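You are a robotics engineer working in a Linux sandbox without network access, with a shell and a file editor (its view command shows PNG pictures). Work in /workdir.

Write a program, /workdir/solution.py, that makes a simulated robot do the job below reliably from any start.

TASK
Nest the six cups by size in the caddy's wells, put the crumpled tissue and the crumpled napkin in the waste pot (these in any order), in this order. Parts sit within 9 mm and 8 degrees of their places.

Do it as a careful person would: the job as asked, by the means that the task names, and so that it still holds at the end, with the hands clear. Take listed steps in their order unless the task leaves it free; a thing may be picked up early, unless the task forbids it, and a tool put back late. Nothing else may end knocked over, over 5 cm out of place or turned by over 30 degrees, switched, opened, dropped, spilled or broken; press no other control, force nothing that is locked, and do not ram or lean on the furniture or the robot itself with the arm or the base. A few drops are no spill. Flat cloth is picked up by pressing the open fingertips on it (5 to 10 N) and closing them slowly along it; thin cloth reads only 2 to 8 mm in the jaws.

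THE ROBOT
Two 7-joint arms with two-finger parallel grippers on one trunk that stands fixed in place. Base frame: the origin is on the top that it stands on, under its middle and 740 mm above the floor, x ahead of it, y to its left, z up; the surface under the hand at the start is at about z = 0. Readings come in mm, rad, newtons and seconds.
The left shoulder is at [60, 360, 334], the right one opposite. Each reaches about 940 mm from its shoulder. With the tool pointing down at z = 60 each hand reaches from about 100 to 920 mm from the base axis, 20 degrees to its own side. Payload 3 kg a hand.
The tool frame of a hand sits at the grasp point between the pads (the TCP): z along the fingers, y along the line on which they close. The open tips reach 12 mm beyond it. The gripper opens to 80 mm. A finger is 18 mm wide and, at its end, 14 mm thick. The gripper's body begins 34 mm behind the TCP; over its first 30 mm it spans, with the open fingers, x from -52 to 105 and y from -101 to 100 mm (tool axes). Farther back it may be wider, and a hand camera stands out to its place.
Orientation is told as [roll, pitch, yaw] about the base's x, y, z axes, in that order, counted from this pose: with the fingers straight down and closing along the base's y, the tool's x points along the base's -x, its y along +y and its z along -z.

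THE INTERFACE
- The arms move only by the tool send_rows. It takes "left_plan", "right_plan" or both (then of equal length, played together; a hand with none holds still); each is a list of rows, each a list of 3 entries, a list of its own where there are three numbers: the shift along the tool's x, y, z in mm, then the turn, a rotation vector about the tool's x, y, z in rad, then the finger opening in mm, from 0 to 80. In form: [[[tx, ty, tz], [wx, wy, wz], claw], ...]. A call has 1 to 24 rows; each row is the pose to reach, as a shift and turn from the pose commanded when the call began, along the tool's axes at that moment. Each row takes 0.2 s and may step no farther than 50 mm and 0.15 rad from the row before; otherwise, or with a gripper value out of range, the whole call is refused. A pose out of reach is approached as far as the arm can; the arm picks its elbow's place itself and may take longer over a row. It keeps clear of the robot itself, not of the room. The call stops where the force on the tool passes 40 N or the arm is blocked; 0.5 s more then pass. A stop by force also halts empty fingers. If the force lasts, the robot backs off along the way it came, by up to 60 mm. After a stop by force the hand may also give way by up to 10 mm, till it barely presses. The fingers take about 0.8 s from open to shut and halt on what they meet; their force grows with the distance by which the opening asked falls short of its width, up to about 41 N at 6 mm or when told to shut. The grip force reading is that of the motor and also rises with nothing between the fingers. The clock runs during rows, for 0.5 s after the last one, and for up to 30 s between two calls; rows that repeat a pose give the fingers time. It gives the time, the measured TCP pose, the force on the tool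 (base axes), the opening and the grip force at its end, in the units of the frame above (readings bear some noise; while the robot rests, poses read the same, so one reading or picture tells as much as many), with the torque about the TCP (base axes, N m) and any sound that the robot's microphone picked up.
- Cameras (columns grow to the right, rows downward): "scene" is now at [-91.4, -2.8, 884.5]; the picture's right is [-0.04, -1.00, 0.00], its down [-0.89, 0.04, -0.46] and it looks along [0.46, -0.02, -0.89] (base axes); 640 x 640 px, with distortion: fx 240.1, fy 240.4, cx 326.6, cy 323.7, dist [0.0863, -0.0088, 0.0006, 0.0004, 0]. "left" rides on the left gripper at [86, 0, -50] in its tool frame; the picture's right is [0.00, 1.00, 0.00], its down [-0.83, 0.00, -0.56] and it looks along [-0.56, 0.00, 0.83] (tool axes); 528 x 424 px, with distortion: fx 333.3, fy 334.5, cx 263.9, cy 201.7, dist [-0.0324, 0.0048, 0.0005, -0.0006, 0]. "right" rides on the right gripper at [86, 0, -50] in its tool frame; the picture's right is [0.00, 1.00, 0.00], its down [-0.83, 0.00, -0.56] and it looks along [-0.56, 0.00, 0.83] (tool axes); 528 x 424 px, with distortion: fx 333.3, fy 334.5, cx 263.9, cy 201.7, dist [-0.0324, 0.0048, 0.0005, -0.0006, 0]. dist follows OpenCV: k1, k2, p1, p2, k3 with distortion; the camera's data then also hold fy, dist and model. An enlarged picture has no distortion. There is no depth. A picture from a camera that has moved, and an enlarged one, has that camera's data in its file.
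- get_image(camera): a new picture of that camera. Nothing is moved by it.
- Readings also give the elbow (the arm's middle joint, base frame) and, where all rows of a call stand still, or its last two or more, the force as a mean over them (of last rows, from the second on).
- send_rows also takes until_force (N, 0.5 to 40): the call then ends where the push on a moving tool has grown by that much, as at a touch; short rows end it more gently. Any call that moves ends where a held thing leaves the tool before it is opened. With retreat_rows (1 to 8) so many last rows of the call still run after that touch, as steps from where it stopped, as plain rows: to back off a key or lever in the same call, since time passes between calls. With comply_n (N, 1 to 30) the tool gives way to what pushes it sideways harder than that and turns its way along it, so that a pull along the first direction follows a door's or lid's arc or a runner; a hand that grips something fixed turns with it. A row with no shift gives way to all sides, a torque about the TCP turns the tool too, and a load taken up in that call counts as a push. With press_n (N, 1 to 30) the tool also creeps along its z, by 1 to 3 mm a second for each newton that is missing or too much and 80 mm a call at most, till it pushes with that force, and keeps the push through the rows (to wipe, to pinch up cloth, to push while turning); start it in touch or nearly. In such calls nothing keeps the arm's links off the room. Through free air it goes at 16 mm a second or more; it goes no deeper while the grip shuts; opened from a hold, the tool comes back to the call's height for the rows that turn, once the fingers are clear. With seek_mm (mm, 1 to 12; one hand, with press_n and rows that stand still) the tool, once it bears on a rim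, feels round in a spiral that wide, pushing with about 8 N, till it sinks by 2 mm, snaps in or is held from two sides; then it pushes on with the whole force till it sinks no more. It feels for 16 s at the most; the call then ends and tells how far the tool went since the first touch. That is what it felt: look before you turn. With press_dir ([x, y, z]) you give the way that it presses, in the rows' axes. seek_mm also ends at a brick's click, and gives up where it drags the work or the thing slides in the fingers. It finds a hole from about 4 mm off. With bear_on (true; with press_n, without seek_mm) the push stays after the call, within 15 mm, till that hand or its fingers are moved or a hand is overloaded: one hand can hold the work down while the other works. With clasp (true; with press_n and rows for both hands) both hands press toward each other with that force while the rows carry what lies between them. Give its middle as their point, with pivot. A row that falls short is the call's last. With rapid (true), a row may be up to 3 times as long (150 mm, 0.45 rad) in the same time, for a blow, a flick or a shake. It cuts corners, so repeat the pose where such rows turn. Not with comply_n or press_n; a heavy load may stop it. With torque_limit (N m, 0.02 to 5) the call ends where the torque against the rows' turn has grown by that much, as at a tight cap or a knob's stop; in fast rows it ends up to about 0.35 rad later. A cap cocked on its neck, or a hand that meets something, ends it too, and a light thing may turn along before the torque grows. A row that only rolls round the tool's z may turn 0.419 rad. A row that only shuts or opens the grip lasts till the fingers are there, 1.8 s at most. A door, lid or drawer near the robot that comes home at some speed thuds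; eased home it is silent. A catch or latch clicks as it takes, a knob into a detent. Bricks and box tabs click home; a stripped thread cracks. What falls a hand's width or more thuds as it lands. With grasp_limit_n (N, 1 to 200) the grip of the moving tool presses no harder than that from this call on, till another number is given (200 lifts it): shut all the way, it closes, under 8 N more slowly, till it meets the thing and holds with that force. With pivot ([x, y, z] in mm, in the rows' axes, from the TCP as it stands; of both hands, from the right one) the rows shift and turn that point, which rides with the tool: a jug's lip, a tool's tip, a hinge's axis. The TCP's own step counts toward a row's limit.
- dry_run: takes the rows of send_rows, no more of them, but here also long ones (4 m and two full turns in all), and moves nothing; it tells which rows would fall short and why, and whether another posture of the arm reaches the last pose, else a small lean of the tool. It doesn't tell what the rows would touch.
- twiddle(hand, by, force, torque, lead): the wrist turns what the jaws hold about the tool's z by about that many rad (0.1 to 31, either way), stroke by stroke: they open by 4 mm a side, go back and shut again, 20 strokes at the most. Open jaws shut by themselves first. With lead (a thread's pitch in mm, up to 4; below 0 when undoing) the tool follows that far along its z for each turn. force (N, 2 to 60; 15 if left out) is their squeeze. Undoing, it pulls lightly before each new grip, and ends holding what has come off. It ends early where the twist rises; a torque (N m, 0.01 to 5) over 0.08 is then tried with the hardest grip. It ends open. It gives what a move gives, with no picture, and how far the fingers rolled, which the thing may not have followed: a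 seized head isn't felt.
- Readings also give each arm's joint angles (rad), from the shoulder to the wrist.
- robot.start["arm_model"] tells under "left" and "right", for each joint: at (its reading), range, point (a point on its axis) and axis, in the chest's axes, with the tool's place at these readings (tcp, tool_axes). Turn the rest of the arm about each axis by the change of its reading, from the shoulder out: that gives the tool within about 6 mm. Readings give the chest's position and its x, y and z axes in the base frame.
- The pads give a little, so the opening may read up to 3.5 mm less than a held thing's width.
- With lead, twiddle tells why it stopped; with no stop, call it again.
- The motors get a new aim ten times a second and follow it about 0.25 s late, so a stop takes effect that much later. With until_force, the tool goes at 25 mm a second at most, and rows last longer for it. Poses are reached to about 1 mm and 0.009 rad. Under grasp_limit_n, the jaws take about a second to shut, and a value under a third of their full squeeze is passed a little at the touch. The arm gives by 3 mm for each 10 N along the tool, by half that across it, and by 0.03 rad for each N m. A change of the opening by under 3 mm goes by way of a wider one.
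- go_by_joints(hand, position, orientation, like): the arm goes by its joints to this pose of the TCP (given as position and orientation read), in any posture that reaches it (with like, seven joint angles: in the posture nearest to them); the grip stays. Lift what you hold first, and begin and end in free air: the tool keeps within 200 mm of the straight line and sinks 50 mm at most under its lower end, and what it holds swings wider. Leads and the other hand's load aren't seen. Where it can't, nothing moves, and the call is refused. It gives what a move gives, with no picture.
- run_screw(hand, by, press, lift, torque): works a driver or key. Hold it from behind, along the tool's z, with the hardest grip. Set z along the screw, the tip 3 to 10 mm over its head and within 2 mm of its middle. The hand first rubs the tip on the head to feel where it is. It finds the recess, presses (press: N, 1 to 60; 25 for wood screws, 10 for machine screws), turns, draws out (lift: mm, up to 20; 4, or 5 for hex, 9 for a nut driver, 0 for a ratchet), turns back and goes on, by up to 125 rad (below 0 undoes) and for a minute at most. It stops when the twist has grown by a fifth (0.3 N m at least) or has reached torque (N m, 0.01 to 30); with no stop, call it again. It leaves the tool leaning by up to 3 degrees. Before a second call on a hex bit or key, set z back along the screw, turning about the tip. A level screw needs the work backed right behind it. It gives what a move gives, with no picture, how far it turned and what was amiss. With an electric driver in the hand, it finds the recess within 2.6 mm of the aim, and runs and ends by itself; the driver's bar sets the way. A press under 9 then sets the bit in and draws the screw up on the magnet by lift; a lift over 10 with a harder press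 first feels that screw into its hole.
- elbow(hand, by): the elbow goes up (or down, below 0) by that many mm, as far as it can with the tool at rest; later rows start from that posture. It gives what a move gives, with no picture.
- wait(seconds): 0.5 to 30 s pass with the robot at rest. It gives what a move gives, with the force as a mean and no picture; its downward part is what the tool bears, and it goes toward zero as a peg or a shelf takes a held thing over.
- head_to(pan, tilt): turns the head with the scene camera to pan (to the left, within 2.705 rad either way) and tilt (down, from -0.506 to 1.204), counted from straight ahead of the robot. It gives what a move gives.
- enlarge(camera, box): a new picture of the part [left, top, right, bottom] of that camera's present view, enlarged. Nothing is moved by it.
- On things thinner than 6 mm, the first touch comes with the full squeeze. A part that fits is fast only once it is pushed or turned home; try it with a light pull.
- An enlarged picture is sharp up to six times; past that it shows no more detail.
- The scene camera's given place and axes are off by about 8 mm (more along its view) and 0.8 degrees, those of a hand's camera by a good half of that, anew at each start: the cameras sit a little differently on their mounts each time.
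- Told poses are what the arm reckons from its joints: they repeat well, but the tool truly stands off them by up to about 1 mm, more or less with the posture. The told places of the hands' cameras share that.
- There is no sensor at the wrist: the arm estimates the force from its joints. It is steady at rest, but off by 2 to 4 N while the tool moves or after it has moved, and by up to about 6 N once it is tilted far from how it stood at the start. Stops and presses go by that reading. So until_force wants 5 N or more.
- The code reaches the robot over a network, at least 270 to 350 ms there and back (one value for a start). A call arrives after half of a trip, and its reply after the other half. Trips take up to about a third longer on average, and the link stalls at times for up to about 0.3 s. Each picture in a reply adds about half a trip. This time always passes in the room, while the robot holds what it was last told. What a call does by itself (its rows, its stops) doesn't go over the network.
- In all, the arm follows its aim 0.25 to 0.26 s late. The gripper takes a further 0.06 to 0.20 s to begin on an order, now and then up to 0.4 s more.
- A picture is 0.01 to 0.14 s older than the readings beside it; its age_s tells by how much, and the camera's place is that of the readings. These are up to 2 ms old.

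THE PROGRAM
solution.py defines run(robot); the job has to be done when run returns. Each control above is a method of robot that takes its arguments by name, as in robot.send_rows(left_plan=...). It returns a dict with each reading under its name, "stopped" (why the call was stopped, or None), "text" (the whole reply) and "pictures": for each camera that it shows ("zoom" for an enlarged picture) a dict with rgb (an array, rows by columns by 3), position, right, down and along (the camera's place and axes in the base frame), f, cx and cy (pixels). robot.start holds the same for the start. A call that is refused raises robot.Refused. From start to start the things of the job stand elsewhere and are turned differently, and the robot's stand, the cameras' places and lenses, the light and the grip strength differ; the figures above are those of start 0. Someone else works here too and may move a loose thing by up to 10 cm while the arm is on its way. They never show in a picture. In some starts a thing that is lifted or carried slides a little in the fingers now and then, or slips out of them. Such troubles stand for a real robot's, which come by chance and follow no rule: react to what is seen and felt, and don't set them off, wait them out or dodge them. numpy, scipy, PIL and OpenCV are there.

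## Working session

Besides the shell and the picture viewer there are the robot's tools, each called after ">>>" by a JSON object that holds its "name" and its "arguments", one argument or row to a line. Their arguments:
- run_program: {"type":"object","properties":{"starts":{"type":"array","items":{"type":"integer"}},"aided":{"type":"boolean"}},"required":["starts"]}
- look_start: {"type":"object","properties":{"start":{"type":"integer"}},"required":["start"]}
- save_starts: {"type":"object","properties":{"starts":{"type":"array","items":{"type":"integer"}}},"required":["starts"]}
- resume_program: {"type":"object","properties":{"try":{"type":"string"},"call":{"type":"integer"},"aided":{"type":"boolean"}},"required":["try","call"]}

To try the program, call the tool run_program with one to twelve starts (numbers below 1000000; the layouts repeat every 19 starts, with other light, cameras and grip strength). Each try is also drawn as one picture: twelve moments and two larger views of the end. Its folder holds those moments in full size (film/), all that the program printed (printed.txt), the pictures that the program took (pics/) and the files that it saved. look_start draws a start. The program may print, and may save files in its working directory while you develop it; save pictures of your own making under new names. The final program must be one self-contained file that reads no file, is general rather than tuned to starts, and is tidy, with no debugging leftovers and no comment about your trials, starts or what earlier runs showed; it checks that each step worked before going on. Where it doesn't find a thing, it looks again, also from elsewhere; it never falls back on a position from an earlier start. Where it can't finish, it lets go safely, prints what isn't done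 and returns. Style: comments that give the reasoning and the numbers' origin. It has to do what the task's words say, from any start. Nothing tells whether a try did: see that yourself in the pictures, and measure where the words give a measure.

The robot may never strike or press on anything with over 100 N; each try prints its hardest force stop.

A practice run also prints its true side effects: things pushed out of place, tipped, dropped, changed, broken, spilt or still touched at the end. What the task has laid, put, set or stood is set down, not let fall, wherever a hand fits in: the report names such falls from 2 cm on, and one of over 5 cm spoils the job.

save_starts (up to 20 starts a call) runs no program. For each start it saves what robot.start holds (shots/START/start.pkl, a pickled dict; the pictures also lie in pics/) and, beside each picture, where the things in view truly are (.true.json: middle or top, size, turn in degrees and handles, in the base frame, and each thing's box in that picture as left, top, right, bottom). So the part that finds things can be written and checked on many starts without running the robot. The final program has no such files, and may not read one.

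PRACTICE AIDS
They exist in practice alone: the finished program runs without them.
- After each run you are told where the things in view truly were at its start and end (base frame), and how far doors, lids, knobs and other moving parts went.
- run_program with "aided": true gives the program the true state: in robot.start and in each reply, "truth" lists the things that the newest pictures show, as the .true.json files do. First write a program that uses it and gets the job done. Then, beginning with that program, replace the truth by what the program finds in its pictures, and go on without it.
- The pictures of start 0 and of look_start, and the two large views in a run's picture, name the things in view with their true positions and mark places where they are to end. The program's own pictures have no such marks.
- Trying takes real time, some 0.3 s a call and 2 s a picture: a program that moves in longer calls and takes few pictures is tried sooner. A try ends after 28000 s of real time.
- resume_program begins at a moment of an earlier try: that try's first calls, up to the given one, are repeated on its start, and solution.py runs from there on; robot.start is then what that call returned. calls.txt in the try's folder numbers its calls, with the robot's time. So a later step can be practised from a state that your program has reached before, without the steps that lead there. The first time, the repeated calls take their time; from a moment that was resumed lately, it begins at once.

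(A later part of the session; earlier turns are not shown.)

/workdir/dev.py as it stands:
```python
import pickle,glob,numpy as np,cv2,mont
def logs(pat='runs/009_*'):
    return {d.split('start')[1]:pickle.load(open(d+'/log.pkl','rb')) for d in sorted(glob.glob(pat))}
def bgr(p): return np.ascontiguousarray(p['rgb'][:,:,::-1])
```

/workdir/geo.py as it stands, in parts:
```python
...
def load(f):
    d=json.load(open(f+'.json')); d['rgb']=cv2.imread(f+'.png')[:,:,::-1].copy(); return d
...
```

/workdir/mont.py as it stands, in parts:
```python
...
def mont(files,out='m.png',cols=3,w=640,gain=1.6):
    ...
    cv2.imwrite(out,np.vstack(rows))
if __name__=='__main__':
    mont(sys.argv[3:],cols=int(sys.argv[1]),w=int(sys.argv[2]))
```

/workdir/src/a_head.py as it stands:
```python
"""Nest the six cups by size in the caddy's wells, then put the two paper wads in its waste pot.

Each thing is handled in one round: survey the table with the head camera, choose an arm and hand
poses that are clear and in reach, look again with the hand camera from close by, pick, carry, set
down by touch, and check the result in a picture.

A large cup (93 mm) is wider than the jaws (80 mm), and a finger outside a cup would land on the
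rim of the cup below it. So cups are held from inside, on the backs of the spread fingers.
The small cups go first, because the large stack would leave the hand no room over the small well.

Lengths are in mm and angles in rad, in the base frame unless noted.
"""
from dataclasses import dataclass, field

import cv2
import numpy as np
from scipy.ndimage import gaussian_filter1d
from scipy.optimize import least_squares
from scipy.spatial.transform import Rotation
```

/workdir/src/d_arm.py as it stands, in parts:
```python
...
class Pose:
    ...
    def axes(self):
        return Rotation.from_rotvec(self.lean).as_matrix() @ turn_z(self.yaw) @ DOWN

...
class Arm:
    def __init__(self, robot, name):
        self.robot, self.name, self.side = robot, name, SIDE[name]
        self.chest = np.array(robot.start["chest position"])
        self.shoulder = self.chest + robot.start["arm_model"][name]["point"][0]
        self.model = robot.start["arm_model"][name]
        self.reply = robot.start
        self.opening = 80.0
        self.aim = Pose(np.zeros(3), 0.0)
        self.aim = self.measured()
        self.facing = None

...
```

View /workdir/m.png

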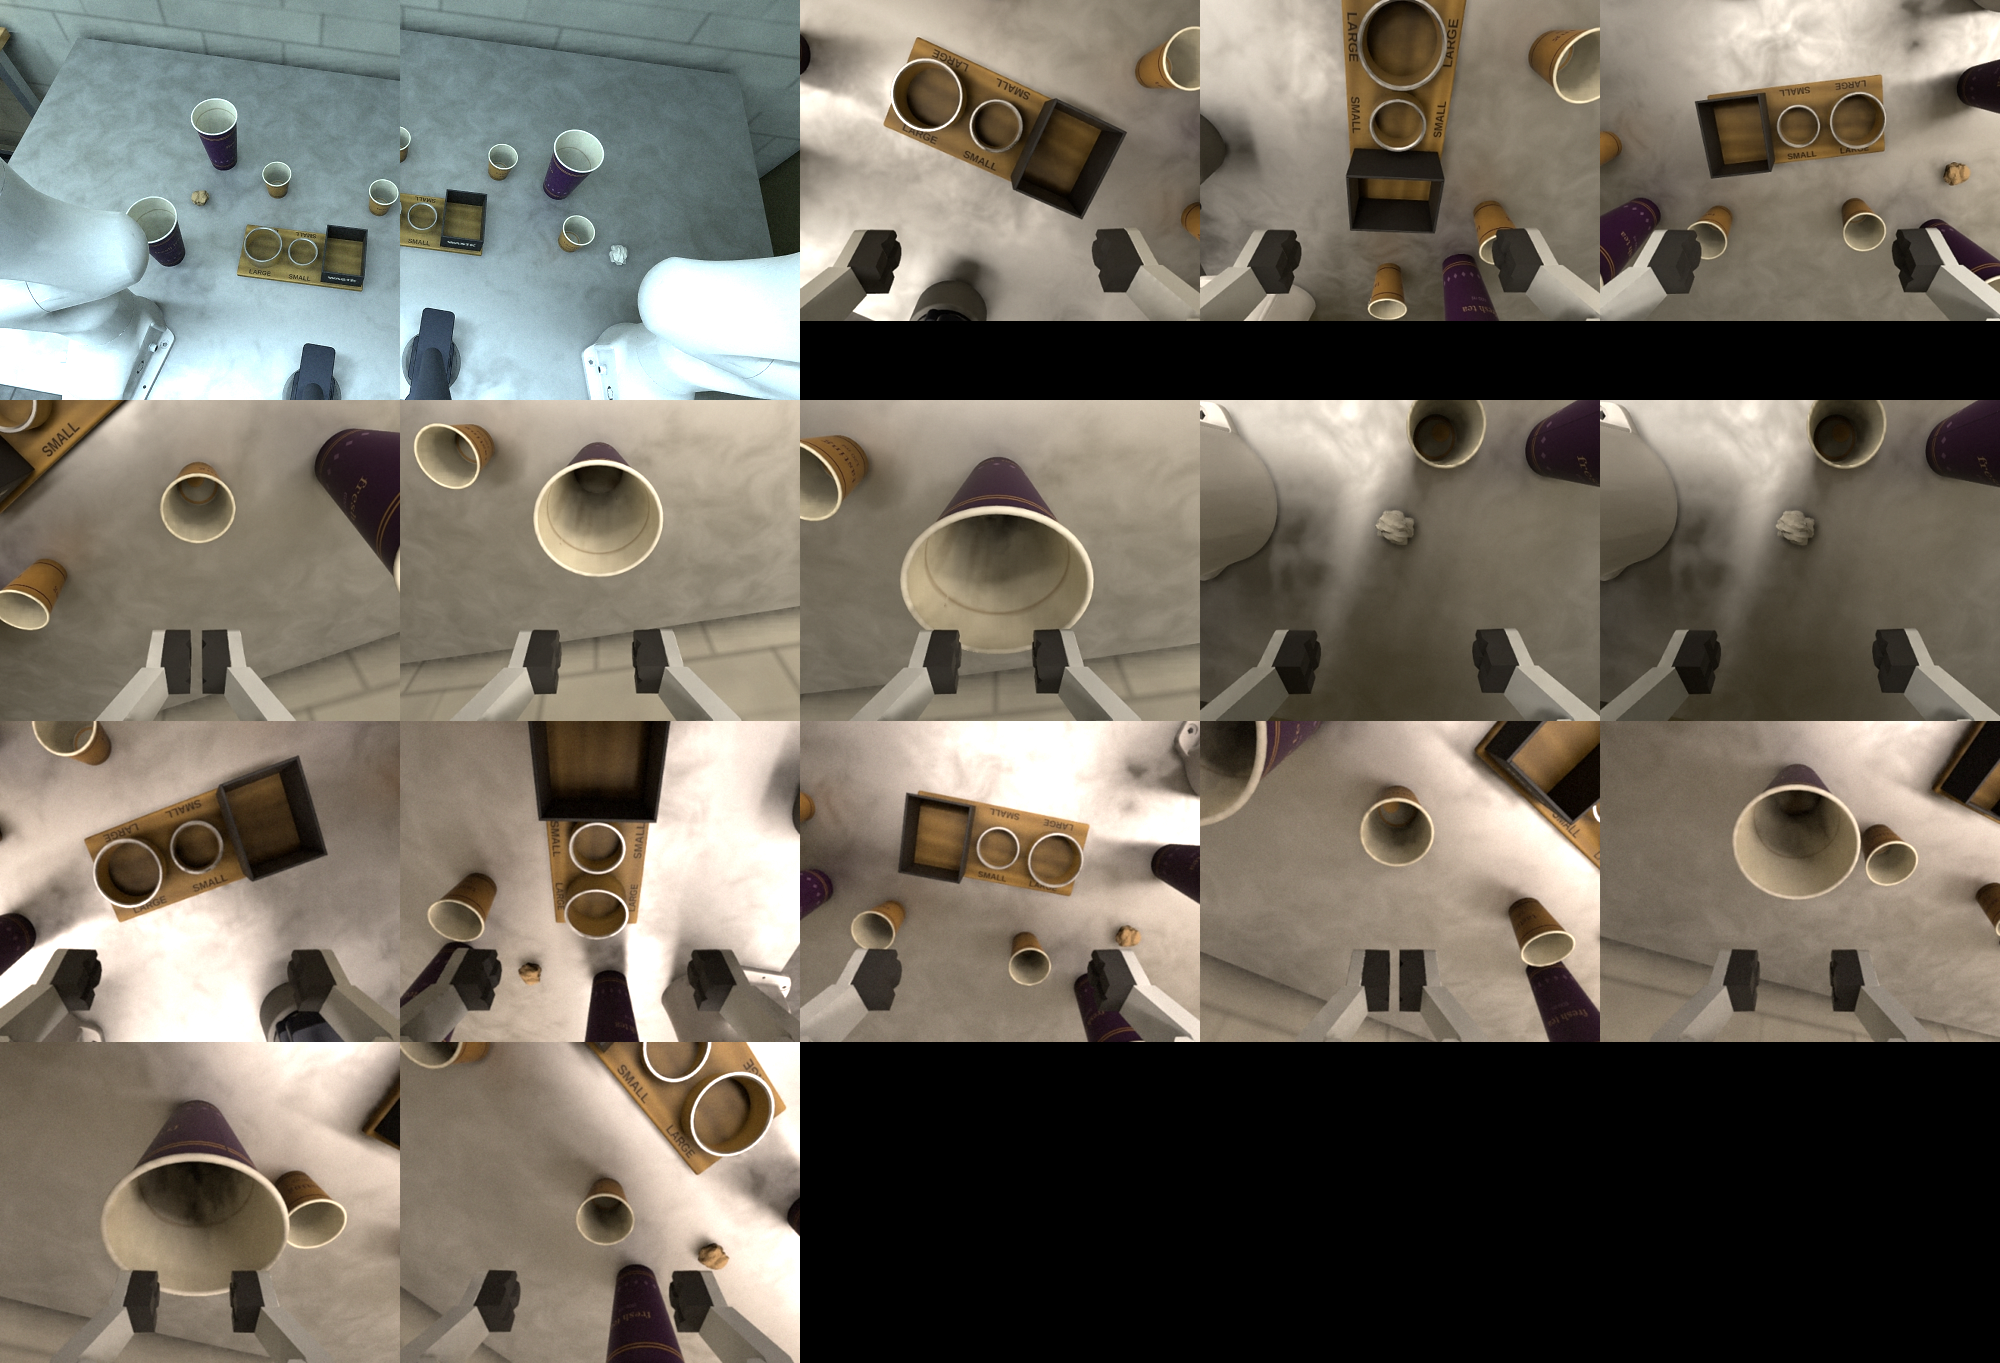

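```bash
cd /workdir; cat > t3.py <<'E'
import dev,numpy as np,mont,cv2,geo
L=dev.logs()
ims=[]
for k,v in L.items():
    for t,p,tr,h in v[:2]:
        ims.append(dev.bgr(p))
mont.mont(ims[:6],cols=3,w=640,gain=1.3)
mont.mont(ims[6:],out='m2.png',cols=3,w=640,gain=1.3)
E
python3 t3.py; ls runs/004_start9/pics runs/005_start9/pics | head -150 | tr '\n' ' '
```

```text
runs/004_start9/pics: 000_left.json 000_left.png 000_right.json 000_right.png 000_scene.json 000_scene.png 005_right.json 005_right.png 011_right.json 011_right.png 013_right.json 013_right.png 017_right.json 017_right.png 019_right.json 019_right.png 023_right.json 023_right.png 027_left.json 027_left.png 034_left.json 034_left.png 036_left.json 036_left.png 040_left.json 040_left.png 042_left.json 042_left.png 046_left.json 046_left.png 051_left.json 051_left.png 057_left.json 057_left.png 059_left.json 059_left.png 063_left.json 063_left.png 066_left.json 066_left.png 069_left.json 069_left.png 073_left.json 073_left.png 080_left.json 080_left.png 082_left.json 082_left.png 086_left.json 086_left.png 088_left.json 088_left.png 092_left.json 092_left.png 096_left.json 096_left.png 102_left.json 102_left.png 104_left.json 104_left.png 107_left.json 107_left.png 110_left.json 110_left.png 113_left.json 113_left.png 117_right.json 117_right.png 123_right.json 123_right.png 125_right.json 125_right.png 128_right.json 128_right.png 131_right.json 131_right.png 134_right.json 134_right.png 136_zoom.json 136_zoom.png  runs/005_start9/pics: 137_zoom.json 137_zoom.png 138_scene.json 138_scene.png 149_zoom.json 149_zoom.png 150_zoom.json 150_zoom.png 152_zoom.json 152_zoom.png 153_zoom.json 153_zoom.png 154_right.json 154_right.png 160_right.json 160_right.png 162_right.json 162_right.png 166_right.json 166_right.png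 168_right.json 168_right.png 171_right.json 171_right.png 174_right.json 174_right.png 176_right.json 176_right.png 178_right.json 178_right.png 182_left.json 182_left.png 184_left.json 184_left.png 187_left.json 187_left.png 189_left.json 189_left.png 194_left.json 194_left.png 196_left.json 196_left.png 198_left.json 198_left.png 200_left.json 200_left.png 203_zoom.json 203_zoom.png 
```

View /workdir/m2.png

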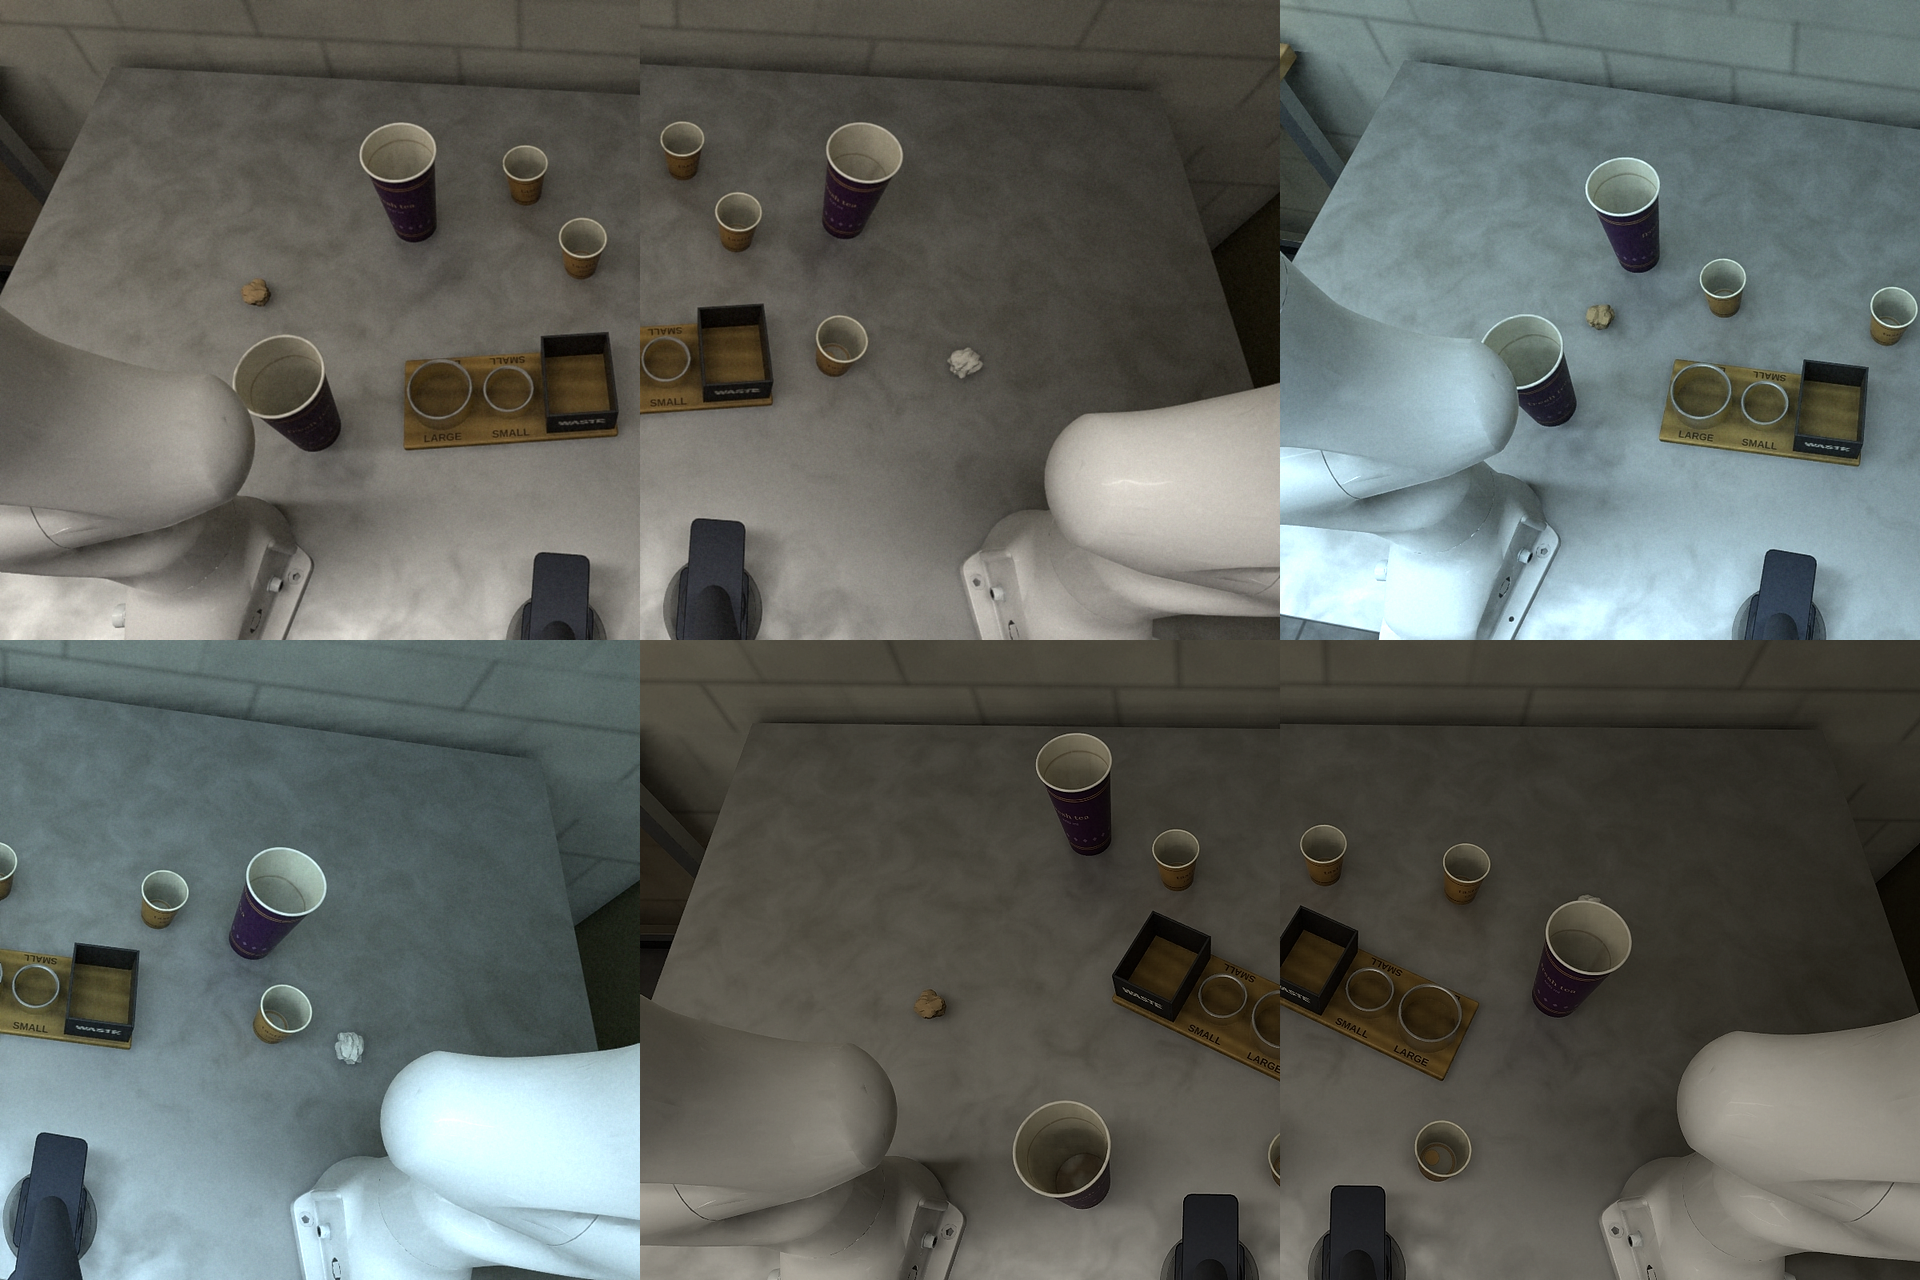

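```bash
cd /workdir; cat > src/b_things.py <<'E'

# ---------------------------------------------------------------------------------------------
# The things, as measured
# ---------------------------------------------------------------------------------------------


@dataclass(frozen=True)
class CupSize:
    name: str
    height: float   # to the middle of the rim's 3 mm bead
    rim: float   # radius of that bead's middle
    foot: float   # radius of the bottom
    pitch: float   # from rim to rim in a nested stack
    well_u: float   # its well's place along the caddy
    well_radius: float
    well_height: float
    slim: float   # finger gap that enters the cup with 8 mm or more to spare all round
    touch: float   # finger gap at which the fingers' backs meet the wall
    depth: float   # TCP under the rim; 6 mm lower the fingers' slanted part would bear on the rim


SMALL = CupSize("small", 67.0, 29.3, 21.0, 10.8, 0.0, 28.0, 37.0, 4.0, 23.0, 1.0)
LARGE = CupSize("large", 154.0, 45.0, 30.0, 13.5, -79.0, 35.6, 50.0, 24.0, 55.0, 3.0)
CUPS_PER_SIZE, WADS = 3, 2
WAD_RADIUS, WAD_HEIGHT = 20.0, 26.0
# The caddy's frame: u along the board toward the pot, v across, the origin in the board's middle.
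BOARD, BOARD_TOP = (125.0, 56.0), 14.0   # half length and half width
POT, POT_U, POT_TOP, POT_WALL = (40.0, 49.5), 81.0, 69.0, 4.5   # outer half sizes
TABLE = (np.array([40.0, -580.0]), np.array([760.0, 580.0]))   # the part that is searched


def wrap(angle):
    return (angle + np.pi) % (2 * np.pi) - np.pi


def turn_z(angle):
    return Rotation.from_rotvec([0, 0, angle]).as_matrix()


def unit(angle):
    return np.stack([np.cos(angle), np.sin(angle)], -1)


def lifted(xy, z):
    xy = np.asarray(xy, float)
    return np.concatenate([xy, np.broadcast_to(z, xy.shape[:-1])[..., None]], -1)


def apart(a, b):
    """The distance between two places, seen from above."""
    return float(np.hypot(a[0] - b[0], a[1] - b[1]))


def around(count):
    return unit(np.arange(count) * 2 * np.pi / count)


@dataclass
class Caddy:
    at: np.ndarray
    yaw: float

    def place(self, u, v=0.0):
        return self.at + np.multiply.outer(u, unit(self.yaw)) + np.multiply.outer(v, unit(self.yaw + np.pi / 2))

    def local(self, xy):
        return (xy - self.at) @ turn_z(self.yaw)[:2, :2]

    def covers(self, xy, margin=0.0):
        return (abs(self.local(xy)) < np.add(BOARD, margin)).all(-1)

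E
cat > src/c_view.py <<'E'

# ---------------------------------------------------------------------------------------------
# Pictures
# ---------------------------------------------------------------------------------------------


class View:
    """A picture with its camera. mount (a shift in mm and a rotation vector, in the camera's axes)
    corrects the told place of the camera.

    Colours are kept as logarithms relative to the picture's median, which is the grey table.
    That removes each camera's brightness and colour cast."""

    def __init__(self, picture):
        self.picture = picture
        logs = np.log(picture["rgb"].astype(np.float32) + 6)   # the offset damps the grain in the dark
        self.light = logs.mean(2) - np.median(logs.mean(2))
        warm = logs[..., 0] - logs[..., 2]
        self.warm = warm - np.median(warm)   # high for wood, orange cups and the brown napkin
        self.focal = np.array([picture["f"], picture.get("fy", picture["f"])])
        self.middle = np.array([picture["cx"], picture["cy"]])
        self.distortion = np.array(picture.get("dist", np.zeros(5)), float)
        self.blind = np.zeros(self.light.shape, np.uint8)
        self.mounted(np.zeros(6))

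    def mounted(self, mount):
        told = np.array([self.picture[axis] for axis in ("right", "down", "along")])
        self.position = self.picture["position"] + mount[:3] @ told
        self.axes = Rotation.from_rotvec(mount[3:]).as_matrix() @ told
        return self

    def project(self, points):
        seen = (points - self.position) @ self.axes.T
        # Clipping keeps points that are behind the camera or far outside from folding back in.
        x, y = np.moveaxis(np.clip(seen[..., :2] / np.maximum(seen[..., 2:], 1e-3), -1.6, 1.6), -1, 0)
        k1, k2, p1, p2, _ = self.distortion
        r2 = x * x + y * y
        radial = 1 + k1 * r2 + k2 * r2 * r2
        bent = [x * radial + 2 * p1 * x * y + p2 * (r2 + 2 * x * x),
                y * radial + 2 * p2 * x * y + p1 * (r2 + 2 * y * y)]
        return np.stack(bent, -1) * self.focal + self.middle

    def on_level(self, pixels, z):
        """The xy where these pixels' rays meet the level plane at z."""
        flat = ((pixels - self.middle) / self.focal).reshape(-1, 1, 2)
        rays = lifted(cv2.undistortPoints(flat, np.eye(3), self.distortion)[:, 0], 1.0) @ self.axes
        return self.position[:2] + rays[:, :2] * ((z - self.position[2]) / rays[:, 2])[:, None]

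    def sample(self, channel, points):
        """The channel's values at a 2-D array of points; NaN where the picture doesn't show them."""
        pixels = self.project(points).astype(np.float32)
        known = np.where(self.blind, np.float32(np.nan), channel)
        return cv2.remap(known, pixels, None, cv2.INTER_LINEAR, borderValue=np.nan)

    def hide(self, points, margin=0):
        """Leave out the part of the picture that the hull of these points covers."""
        hull = cv2.convexHull(self.project(np.reshape(points, (-1, 3))).astype(np.int32))
        cv2.fillConvexPoly(self.blind, hull, 1)
        if margin:
            cv2.polylines(self.blind, [hull], True, 1, 2 * margin)


def grid(low, high, step):
    """The xy of a top view's cells, indexed [x, y]."""
    return np.stack(np.meshgrid(*(np.arange(a, b, step) for a, b in zip(low, high)), indexing="ij"), -1)


def shifted(image, cells):
    """The top view read at each cell plus the given offset."""
    move = np.array([[1, 0, -cells[1]], [0, 1, -cells[0]]], float)
    return cv2.warpAffine(image, move, image.shape[::-1], borderValue=np.nan)


def peaks(score, cells, least, spacing):
    """The (score, xy) of the best cells that lie at least spacing apart."""
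    score, found = np.nan_to_num(score, nan=-np.inf), []
    while score.max() > least and len(found) < 12:
        best = np.unravel_index(score.argmax(), score.shape)
        found.append((float(score[best]), cells[best]))
        score[np.linalg.norm(cells - cells[best], axis=-1) < spacing] = -np.inf
    return found


@dataclass
class Ring:
    """A level, bright ring in one picture: a cup's rim or a well's edge."""
    at: np.ndarray
    radius: float
    z: float
    share: float   # of its round that was traced
    pixels: np.ndarray


def trace_ring(view, at, radius, z, slack=4.0):
    """Follow a bright bead that lies within slack of the given circle; None if there is none."""
    spokes = around(90)
    for reach in (slack, 2.0):
        steps = np.arange(-reach - 3, reach + 3.1, 0.25)
        points = lifted(at + (radius + steps)[:, None] * spokes[:, None], z)
        light = gaussian_filter1d(view.sample(view.light, points), 2.0, axis=1)
        # The bead is 3 mm wide, so it is compared with what lies 3 mm (12 steps) to either side.
        # Its crest is where the lesser of the two contrasts is greatest.
        ridge = np.nan_to_num(light[:, 12:-12] - np.maximum(light[:, :-24], light[:, 24:]), nan=-1)
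        lit = ridge.max(1) > 0.03
        if lit.sum() < 20:
            return None
        crest = points[lit, 12 + ridge.argmax(1)[lit], :2]
        fit = least_squares(lambda p: np.append(np.linalg.norm(crest - p[:2], axis=1) - p[2], 0.3 * (p[2] - radius)),
                            [*at, radius], loss="cauchy", f_scale=0.5)
        at, radius, close = fit.x[:2], fit.x[2], abs(fit.fun[:-1]) < 1.0
    return Ring(at, radius, z, close.sum() / len(spokes), view.project(lifted(crest[close], z)))


def find_rings(view, radius, z, low, high):
    """The bright rings of this radius at this height, with their middles between low and high."""
    step = 1.5
    cells = grid(np.subtract(low, radius + 6), np.add(high, radius + 6), step)
    light = view.sample(cv2.GaussianBlur(view.light, (0, 0), 0.7), lifted(cells, z))
    score = np.zeros_like(light)
    for spoke in around(36)[:18]:
        sides = np.maximum(shifted(light, spoke * 3.5 / step), shifted(light, -spoke * 3.5 / step))
        ridge = np.nan_to_num(np.clip((light - sides) / 0.06, 0, 1))
        for sign in (1, -1):
            score += np.nan_to_num(shifted(ridge, sign * spoke * radius / step)) / 36
    return [(s, trace_ring(view, at, radius, z)) for s, at in peaks(score, cells, 0.15, radius)]

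E
cat > vis.py <<'E'
import numpy as np,cv2,dev,time
src=''.join(open('src/'+f).read() for f in ('a_head.py','b_things.py','c_view.py'))
exec(src)
def stitch(a,b):
    f=a['f']; W=1300;H=760
    out=np.zeros((H,W,3),np.uint8); cx=a['cx']+20; cy=a['cy']+40
    for p in (a,b):
        s=f/p['f']; M=np.array([[s,0,cx-s*p['cx']],[0,s,cy-s*p['cy']]])
        w=cv2.warpAffine(p['rgb'],M,(W,H),flags=cv2.INTER_LINEAR); m=cv2.warpAffine(np.ones((640,640),np.float32),M,(W,H))>.999
        out[m]=w[m]
    ys,xs=np.where(out.sum(2)>0); 
    x0,x1=22,xs.max()-2; y0=np.where((out[:,[30,x1-5]].sum(2)>0).all(1))[0]; y0,y1=y0.min()+1,y0.max()-1
    d=dict(a); d.update(rgb=out[y0:y1,x0:x1].copy(),cx=cx-x0,cy=cy-y0); return d
def data():
    D={}
    for k,v in dev.logs().items():
        tr=v[0][2]+[o for o in v[1][2] if o not in v[0][2]]
        D[k]=[('scene',stitch(v[0][1],v[1][1]),tr,None)]+v[2:]
    return D
E
cat > t4.py <<'E'
from vis import *
D=data()
for k,v in D.items():
    t,p,tr,h=v[0]; V=View(p)
    for S in (SMALL,LARGE):
        t0=time.time(); R=find_rings(V,S.rim,S.height,*TABLE)
        T=[np.array(o['centre'][:2]) for o in tr if S.name in o['name']]
        print(k,S.name,len(T),'%.1fs'%(time.time()-t0),end=': ')
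        for s,r in R:
            if r is None: print('(%.2f none)'%s,end=' '); continue
            d=min(apart(r.at,x) for x in T)
            print(('[%.2f %.2f r%.1f d%.0f]' if d<25 else '(%.2f %.2f r%.1f d%.0f)')%(s,r.share,r.radius,d),end=' ')
        print()
E
python3 t4.py
```

```text
11 small 3 0.3s: [0.94 1.00 r29.0 d3] [0.89 1.00 r28.9 d6] [0.62 0.67 r29.0 d4] (0.43 1.00 r26.9 d202) (0.34 0.43 r30.4 d85) (0.33 0.32 r29.5 d231) (0.33 0.41 r30.9 d208) (0.32 0.30 r28.8 d294) (0.32 0.39 r28.2 d140) (0.30 0.32 r28.8 d306) (0.29 0.36 r29.4 d157) (0.28 0.28 r29.6 d174) 
11 large 3 0.3s: [0.97 1.00 r44.8 d7] [0.88 1.00 r44.6 d8] [0.85 1.00 r44.6 d2] (0.34 0.31 r45.0 d229) (0.25 0.22 r44.5 d279) (0.24 0.26 r45.0 d91) (0.23 0.18 r44.4 d209) (0.22 0.14 r45.3 d284) (0.22 0.14 r46.2 d261) (0.22 0.18 r44.0 d50) (0.21 0.17 r44.6 d375) (0.20 0.19 r44.2 d93) 
16 small 3 0.3s: [0.59 1.00 r28.1 d24] [0.58 1.00 r28.2 d22] (0.39 0.99 r26.1 d222) (0.36 1.00 r34.2 d174) [0.35 0.42 r28.0 d20] (0.32 0.31 r29.0 d142) (0.31 0.37 r30.6 d272) (0.30 0.28 r28.4 d197) (0.29 0.33 r30.2 d193) (0.28 0.30 r29.9 d234) (0.28 0.22 r29.1 d216) (0.28 0.24 r29.5 d183) 
16 large 3 0.3s: [0.72 1.00 r43.9 d13] [0.58 1.00 r43.7 d17] (0.47 1.00 r43.1 d26) (0.34 0.38 r43.2 d305) (0.31 0.23 r45.4 d255) (0.27 0.32 r44.1 d232) (0.22 0.16 r45.0 d78) (0.21 0.20 r43.7 d36) (0.20 0.22 r43.9 d111) (0.20 0.14 r43.0 d251) (0.20 none) (0.19 0.12 r48.8 d161) 
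24 small 3 0.3s: [0.72 1.00 r28.2 d15] [0.67 1.00 r28.3 d16] [0.65 1.00 r28.2 d18] (0.51 0.47 r28.8 d166) (0.38 0.38 r30.0 d148) (0.35 0.82 r33.9 d141) (0.32 0.29 r30.7 d247) (0.30 0.23 r31.8 d192) (0.30 0.30 r28.7 d201) (0.27 0.46 r27.8 d166) (0.27 0.26 r27.9 d151) (0.25 0.20 r29.9 d479) 
24 large 3 0.3s: [0.59 1.00 r43.7 d11] [0.50 1.00 r43.6 d14] [0.48 1.00 r43.3 d20] (0.27 0.23 r44.5 d221) (0.24 0.19 r44.6 d279) (0.22 0.20 r43.5 d190) (0.22 0.10 r43.5 d92) (0.22 0.19 r46.3 d133) (0.21 0.17 r45.6 d264) (0.20 0.18 r44.2 d107) (0.20 0.09 r43.5 d260) (0.20 0.13 r42.8 d106) 
32 small 3 0.3s: [0.97 1.00 r29.3 d5] [0.96 1.00 r29.1 d7] [0.94 1.00 r29.2 d5] (0.48 0.99 r27.3 d206) (0.38 0.36 r28.6 d258) (0.30 0.34 r29.5 d140) (0.29 0.30 r28.2 d412) (0.28 0.34 r30.6 d169) (0.27 0.29 r29.3 d162) (0.27 0.31 r28.4 d176) (0.27 0.22 r29.6 d397) (0.26 0.24 r29.5 d422) 
32 large 3 0.3s: [0.99 1.00 r45.2 d6] [0.97 1.00 r45.0 d8] [0.85 0.90 r45.5 d3] (0.29 0.24 r45.1 d179) (0.27 0.23 r44.8 d230) (0.25 0.23 r44.3 d423) (0.25 0.22 r43.7 d302) (0.23 0.17 r45.5 d222) (0.22 0.28 r45.7 d401) (0.22 0.16 r45.1 d82) (0.21 0.21 r46.7 d89) (0.21 0.18 r44.2 d163) 
46 small 3 0.3s: [0.84 1.00 r28.5 d15] [0.65 1.00 r28.2 d21] [0.64 1.00 r28.2 d19] (0.39 1.00 r26.5 d182) (0.39 0.42 r28.6 d116) (0.36 0.33 r27.6 d160) (0.35 0.36 r29.4 d103) (0.29 0.31 r29.5 d192) (0.29 0.26 r28.8 d284) (0.28 0.31 r30.7 d271) (0.28 0.36 r28.8 d134) (0.26 0.24 r29.7 d205) 
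46 large 3 0.3s: [0.66 0.71 r44.7 d12] [0.65 0.99 r44.0 d14] [0.49 1.00 r43.2 d21] (0.35 0.28 r43.8 d198) (0.26 0.22 r44.3 d250) (0.24 0.19 r44.6 d100) (0.21 0.23 r44.0 d266) (0.21 0.19 r44.7 d282) (0.21 0.16 r44.1 d318) (0.20 0.17 r45.5 d302) (0.20 0.14 r44.9 d108) (0.20 0.14 r43.7 d234) 
6 small 3 0.3s: [0.93 1.00 r29.0 d4] [0.93 1.00 r29.0 d4] [0.85 1.00 r28.8 d6] (0.42 1.00 r26.8 d196) (0.37 0.96 r34.6 d152) (0.35 0.33 r28.9 d177) (0.34 0.36 r30.8 d181) (0.31 0.36 r29.3 d116) (0.29 0.33 r28.4 d207) (0.28 0.24 r30.5 d262) (0.27 0.24 r28.6 d125) (0.26 0.33 r29.2 d141) 
6 large 3 0.3s: [0.93 1.00 r44.5 d7] [0.91 1.00 r44.6 d5] [0.89 1.00 r44.8 d5] (0.37 0.29 r44.0 d212) (0.28 0.20 r43.6 d212) (0.23 0.14 r46.4 d183) (0.22 0.21 r44.3 d93) (0.22 0.22 r44.6 d199) (0.20 0.13 r44.3 d187) (0.20 0.13 r43.6 d123) (0.19 0.17 r47.9 d96) (0.19 0.20 r46.0 d236) 
```

```bash
cd /workdir; python3 - <<'E'
s=open('src/c_view.py').read()
s+='''
def box_distance(local, half):
    """Signed distance to a rectangle about the origin: below 0 inside."""
    over = abs(local) - half
    return np.linalg.norm(np.maximum(over, 0), axis=-1) + np.minimum(over.max(-1), 0)


def match_caddy(view, low, high, yaws, step):
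    """The best (score, caddy) with its middle between low and high. The pattern is wood inside the
    board's outline and none outside, and the pot's black top edge with lighter things beside it."""
    cells = grid(np.subtract(low, 150), np.add(high, 150), step)
    wood = np.clip(view.sample(view.warm, lifted(cells, BOARD_TOP)) / 0.5, 0, 1)
    dark = np.clip(-view.sample(view.light, lifted(cells, POT_TOP)) / 0.7, -0.5, 1.5)
    wood, dark = np.nan_to_num(wood, nan=0.3), np.nan_to_num(dark, nan=0.3)
    offsets = grid([-150, -150], [151, 151], step)
    band, best = 3 * step, (-np.inf, None)
    for yaw in yaws:
        local = Caddy(np.zeros(2), yaw).local(offsets)
        edge = box_distance(local, BOARD) / band
        board = -edge * np.exp(-edge ** 2) * (local[..., 0] < POT_U - POT[0])
        edge = (box_distance(local - [POT_U, 0], POT) + POT_WALL / 2) / max(band / 2, POT_WALL)
        pot = (1 - 2 * edge ** 2) * np.exp(-edge ** 2)
        score = sum(cv2.matchTemplate(image, np.float32(2 * (shape - shape.mean()) / abs(shape).sum()), cv2.TM_CCORR)
                    for image, shape in ((wood, board), (dark, pot)))
        i, j = np.unravel_index(score.argmax(), score.shape)
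        if score[i, j] > best[0]:
            best = float(score[i, j]), Caddy(cells[i, j] + 150.0, float(yaw))
    return best


def find_caddy(view, low, high):
    score, rough = match_caddy(view, low, high, np.arange(0, 2 * np.pi, 0.1), 5.0)
    return score, rough, match_caddy(view, rough.at - 10, rough.at + 10, rough.yaw + np.arange(-0.1, 0.11, 0.0125), 1.0)
'''
open('src/c_view.py','w').write(s)
E
cat > t5.py <<'E'
from vis import *
D=data()
for k,v in D.items():
  for t,p,tr,h in v:
    if t!='scene' and 'cal' not in t: continue
    V=View(p); o=[o for o in v[0][2] if 'caddy' in o['name']][0]; c=np.array(o['centre'][:2])
    t0=time.time(); s,r,(s2,f)=find_caddy(V,*(TABLE if t=='scene' else (c-100,c+100)))
    print(k,t,'%.2f %.2f'%(s,s2),(r.at-c).round(),(f.at-c).round(),round(np.degrees(wrap(f.yaw-np.radians(o['yaw']))),1),'%.1fs'%(time.time()-t0))
E
python3 t5.py
```

```text
11 scene 1.25 1.16 [-3.  0.] [-7.  2.] 0.9 0.4s
11 left cal 1.26 1.00 [0. 5.] [2. 2.] 0.1 0.4s
11 left cal 0.94 0.86 [ 0. 10.] [2. 7.] 0.1 0.4s
11 left cal 1.29 1.06 [ 0. 10.] [0. 7.] 0.1 0.4s
11 right cal 1.26 1.12 [-5. 10.] [-3.  6.] 0.1 0.4s
11 right cal 0.98 0.96 [ 0. 10.] [ 3. 11.] 0.1 0.4s
11 right cal 1.33 1.18 [0. 0.] [4. 1.] 0.1 0.4s
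16 scene 1.32 1.20 [-24.   6.] [-21.   7.] -0.5 0.4s
16 left cal 1.15 1.03 [-5. -5.] [-1.  0.] -0.5 0.4s
16 left cal 1.30 1.12 [-5.  5.] [-3.  4.] 0.2 0.4s
16 left cal 1.40 1.30 [-5. -5.] [-5. -2.] -0.5 0.4s
16 right cal 1.27 1.10 [-5. -5.] [-7. -5.] -0.5 0.4s
16 right cal 1.21 0.96 [-5. -5.] [-7. -1.] -1.2 0.4s
16 right cal 1.33 1.09 [ 0. -5.] [-1.  0.] -0.5 0.4s
24 scene 1.68 1.29 [-11.  17.] [-7. 14.] -0.7 0.4s
24 left cal 1.36 1.49 [5. 0.] [ 4. -3.] -0.7 0.4s
24 left cal 1.54 1.38 [5. 5.] [5. 4.] -0.7 0.4s
24 left cal 1.72 1.47 [5. 5.] [1. 4.] 0.1 0.4s
24 right cal 1.39 1.44 [ 5. -5.] [ 1. -6.] -0.7 0.4s
24 right cal 1.41 1.16 [ 0. -5.] [-2. -3.] 0.1 0.4s
24 right cal 1.67 1.50 [5. 5.] [0. 5.] -0.7 0.4s
32 scene 1.38 1.10 [-4. -2.] [-2.  0.] 0.6 0.4s
32 left cal 1.36 1.37 [-5.  5.] [-2.  3.] -0.1 0.4s
32 left cal 1.05 1.12 [0. 5.] [-3.  3.] -0.1 0.4s
32 left cal 1.38 1.33 [0. 5.] [ 0. -1.] -0.1 0.4s
32 right cal 1.23 1.16 [5. 5.] [1. 0.] -0.1 0.4s
32 right cal 0.97 0.87 [ 0. 15.] [-2. 11.] -0.1 0.4s
32 right cal 1.38 1.17 [0. 5.] [-1.  4.] -0.1 0.4s
46 scene 1.42 1.22 [-8. 17.] [-8. 15.] -0.6 0.4s
46 left cal 1.28 1.15 [-5.  5.] [-1.  5.] 0.9 0.4s
46 left cal 1.03 1.01 [-5.  5.] [-3.  5.] 0.2 0.4s
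46 left cal 1.37 1.15 [0. 0.] [0. 1.] 0.2 0.4s
46 right cal 1.17 0.94 [5. 5.] [1. 6.] 0.2 0.4s
46 right cal 0.91 0.74 [ 0. 10.] [2. 9.] 0.2 0.4s
46 right cal 1.31 1.00 [0. 0.] [-1.  1.] -0.6 0.4s
6 scene 1.46 1.17 [-11.  -3.] [-7. -1.] -0.3 0.4s
6 left cal 1.53 1.29 [0. 0.] [ 1. -1.] 0.5 0.4s
6 left cal 1.22 1.04 [0. 5.] [1. 4.] 0.5 0.4s
6 left cal 1.51 1.41 [-5.  0.] [-1.  0.] 0.5 0.4s
6 right cal 1.46 1.22 [  0. -10.] [ 0. -8.] -0.3 0.4s
6 right cal 1.18 1.11 [ -5. -10.] [-4. -7.] -0.3 0.4s
6 right cal 1.50 1.18 [-5.  0.] [-3.  0.] -0.3 0.4s
```

```bash
cd /workdir; cat > t6.py <<'E'
from vis import *
import pickle
D=data(); OBS={}
def fingers(V,h):
    at,axes,gap=h
    for sg in (1,-1):
        P=np.array([[x,sg*(gap/2+y),z] for x in (-12,12) for y,z in ((-1,14),(16,14),(-1,-34),(30,-34))])
        V.hide(at+P@axes.T,4)
for k,v in D.items():
  obs=[];views=[]
  T={o['name']+str(o['centre']):o for x in v[:1] for o in x[2]}
  cad=[o for o in T.values() if 'caddy' in o['name']][0]; c=np.array(cad['centre'][:2])
  for t,p,tr,h in v:
    V=View(p); cam=t.split()[0]
    if h: fingers(V,h)
    use=t=='scene' or 'cal' in t
    rs=[]
    if use:
        s,r,(s2,f)=find_caddy(V,*(TABLE if t=='scene' else (c-100,c+100)))
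        for S in (SMALL,LARGE):
            r=trace_ring(V,f.place(S.well_u),S.well_radius,S.well_height,6)
            if r and r.share>.5: rs.append((S.name+' well',Caddy(c,np.radians(cad['yaw'])).place(S.well_u),r))
    for S in (SMALL,LARGE):
        for s,r in find_rings(V,S.rim,S.height,*TABLE):
            if r and r.share>.55:
                os_=[o for o in tr if S.name in o['name'] and apart(o['centre'],r.at)<35]
                if os_: rs.append((S.name,np.array(os_[0]['centre'][:2]),r))
                elif apart(r.at,c)>120: print('false',k,t,S.name,r.at,r.share)
    print(k,t,[(n,round(r.share,2),round(r.radius,1)) for n,_,r in rs])
    V.light=V.warm=V.blind=None; V.picture={a:b for a,b in p.items() if a!='rgb'}
    obs+=[(cam,use,V,n,x,r) for n,x,r in rs]
  OBS[k]=obs
import cloudpickle
E
sed -i '$d' t6.py; cat >> t6.py <<'E'
pickle.dump(OBS,open('obs.pkl','wb'))
E
sed -i 's/^exec(src)/exec(src,globals())/' vis.py; python3 t6.py | cut -c1-200 | head -70
```

```text
Traceback (most recent call last):
  File "/workdir/t6.py", line 11, in <module>
    T={o['name']+str(o['centre']):o for x in v[:1] for o in x[2]}
                     ~^^^^^^^^^^
KeyError: 'centre'
```

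```bash
cd /workdir; sed -i "s/str(o\['centre'\])/str(o.get('centre'))/" t6.py;  python3 t6.py | sed 's/np.float64//g' | cut -c1-230 | head -40
```

```text
11 scene [('small well', (1.0), (27.9)), ('large well', (0.92), (35.7)), ('small', (1.0), (29.0)), ('small', (1.0), (28.9)), ('small', (0.67), (29.0)), ('large', (1.0), (44.8)), ('large', (1.0), (44.6)), ('large', (1.0), (44.6))]
11 left cal [('small well', (0.96), (26.9)), ('large well', (0.84), (35.2))]
11 left cal [('small well', (0.99), (26.9)), ('large well', (0.84), (34.7)), ('small', (0.66), (28.3))]
11 left cal [('small well', (1.0), (27.3)), ('large well', (0.82), (35.1)), ('small', (1.0), (28.4))]
11 left small [('small', (1.0), (28.2)), ('small', (1.0), (28.0))]
11 left small [('small', (0.61), (27.7))]
11 left large [('large', (1.0), (43.4))]
11 left large [('large', (0.7), (42.4))]
11 right cal [('small well', (0.97), (27.4)), ('large well', (0.78), (35.6))]
11 right cal [('small well', (1.0), (27.9)), ('large well', (0.67), (36.2))]
11 right cal [('small well', (1.0), (27.7)), ('large well', (0.81), (35.5)), ('small', (0.99), (28.8))]
11 right small [('small', (1.0), (28.9))]
11 right large [('small', (0.69), (28.7)), ('small', (0.56), (29.0)), ('large', (0.99), (44.6))]
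11 right large [('large', (0.62), (44.9))]
11 right crumpled [('small', (0.59), (28.8))]
11 right crumpled []
16 scene [('small well', (0.97), (27.0)), ('large well', (1.0), (35.0)), ('small', (1.0), (28.1)), ('small', (1.0), (28.2)), ('large', (1.0), (43.9)), ('large', (1.0), (43.7)), ('large', (1.0), (43.1))]
16 left cal [('small well', (1.0), (27.6)), ('large well', (0.99), (35.9))]
16 left cal [('small well', (1.0), (27.6)), ('large well', (0.78), (35.2)), ('small', (0.64), (29.2))]
16 left cal [('small well', (1.0), (27.7)), ('large well', (1.0), (35.7)), ('small', (1.0), (29.1)), ('small', (0.74), (28.9))]
16 left small [('small', (1.0), (29.0)), ('small', (1.0), (28.9))]
16 left large [('small', (0.73), (28.7)), ('small', (0.57), (28.7)), ('large', (1.0), (44.5))]
16 left large [('small', (0.56), (28.9)), ('large', (0.73), (44.7))]
16 left crumpled [('small', (1.0), (29.0))]
16 right cal [('small well', (1.0), (27.3)), ('large well', (0.98), (35.3))]
16 right cal [('small well', (1.0), (27.3)), ('large well', (1.0), (35.3))]
16 right cal [('small well', (1.0), (27.3)), ('large well', (0.94), (35.1)), ('small', (1.0), (28.4)), ('small', (0.87), (28.6))]
16 right small [('small', (1.0), (28.4)), ('small', (0.99), (28.4))]
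16 right small [('small', (0.57), (27.8)), ('small', (0.61), (28.0))]
16 right large [('small', (1.0), (28.3)), ('large', (1.0), (43.8))]
16 right large [('large', (0.6), (43.3))]
16 right crumpled []
16 right crumpled []
24 scene [('small well', (1.0), (27.1)), ('large well', (0.97), (34.9)), ('small', (1.0), (28.2)), ('small', (1.0), (28.3)), ('small', (1.0), (28.2)), ('large', (1.0), (43.7)), ('large', (1.0), (43.6)), ('large', (1.0), (43.3))]
24 left cal [('small well', (1.0), (27.7)), ('large well', (0.98), (36.1))]
24 left cal [('small well', (1.0), (27.7)), ('large well', (0.96), (35.8)), ('small', (0.78), (28.9))]
24 left cal [('small well', (1.0), (28.1)), ('large well', (0.98), (36.0)), ('small', (1.0), (28.9)), ('small', (0.84), (28.6))]
24 left small [('small', (1.0), (29.1))]
24 left small []
false 24 left large small [525.80806501 143.66367434] 0.8555555555555555
```

```bash
cd /workdir; cat > t7.py <<'E'
from vis import *
import pickle
from scipy.sparse import lil_matrix
OBS=pickle.load(open('obs.pkl','rb'))
CAM=['scene','left','right']; KIND=['small well','large well','small','large']
SIG=np.array([[8,8,15,.014,.014,.014]]+[[4.5,4.5,8,.008,.008,.008]]*2)
G0=np.array([[28,37],[35.6,50],[29.3,67],[45,154]],float)
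def solve(obs,G,useall,freeG=False,truthw=0):
    obs=[o for o in obs if useall or o[1]]
    keys=sorted({(o[3],*np.round(o[4])) for o in obs}); idx=[keys.index((o[3],*np.round(o[4]))) for o in obs]
    X0=np.zeros((len(keys),2))
    for i,o in zip(idx,obs): X0[i]=o[4]
    def res(p):
        M=p[:18].reshape(3,6)*SIG; X=p[18:18+2*len(keys)].reshape(-1,2); g=G+p[-8:].reshape(4,2)*freeG
        out=[p[:18]*0.15,(X-X0).ravel()*truthw,p[-8:]*.01]
        for i,(cam,_,V,n,x,r) in zip(idx,obs):
            V.mounted(M[CAM.index(cam)]); R,z=g[KIND.index(n)]
            out.append((np.linalg.norm(V.on_level(r.pixels[::4],z)-X[i],axis=1)-R)*.5)
        return np.concatenate(out)
    f=least_squares(res,np.r_[np.zeros(18),X0.ravel(),np.zeros(8)],loss='soft_l1',f_scale=.3)
    return f.x[:18].reshape(3,6)*SIG,f.x[18:-8].reshape(-1,2)-X0,G+f.x[-8:].reshape(4,2),np.median(abs(f.fun[40:]))*2
if __name__=='__main__':
  np.set_printoptions(precision=2,suppress=True,linewidth=200)
  Gs=[]
  for k,obs in OBS.items():
    M,dX,G,rms=solve(obs,G0,True,True,.3); print(k,G.ravel(),rms,abs(dX).max()); Gs.append(G)
  print(np.mean(Gs,0))
E
time python3 t7.py
```

```text
11 [ 27.69  37.15  35.78  49.55  28.84  67.7   44.54 154.57] 0.20844579094258187 1.6114438860140012
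16 [ 27.74  36.98  35.89  49.14  28.82  68.33  44.5  155.66] 0.20760502783524437 1.0361983663485148
24 [ 27.7   38.71  35.77  50.24  28.81  69.02  44.54 155.82] 0.17292236141808992 0.9612324463752202
32 [ 27.8   37.36  36.02  49.03  28.81  67.67  44.42 155.17] 0.19670292888201857 2.055854145983659
46 [ 27.71  36.31  35.94  48.41  28.94  67.13  44.6  154.19] 0.19872854481375413 0.9580108513945902
6 [ 27.65  36.03  35.65  48.12  28.91  66.47  44.75 153.  ] 0.2184538600905661 1.3449719048414863
[[ 27.71  37.09]
 [ 35.84  49.08]
 [ 28.85  67.72]
 [ 44.56 154.74]]
real	0m3.969s
user	0m7.690s
sys	0m0.048s
```

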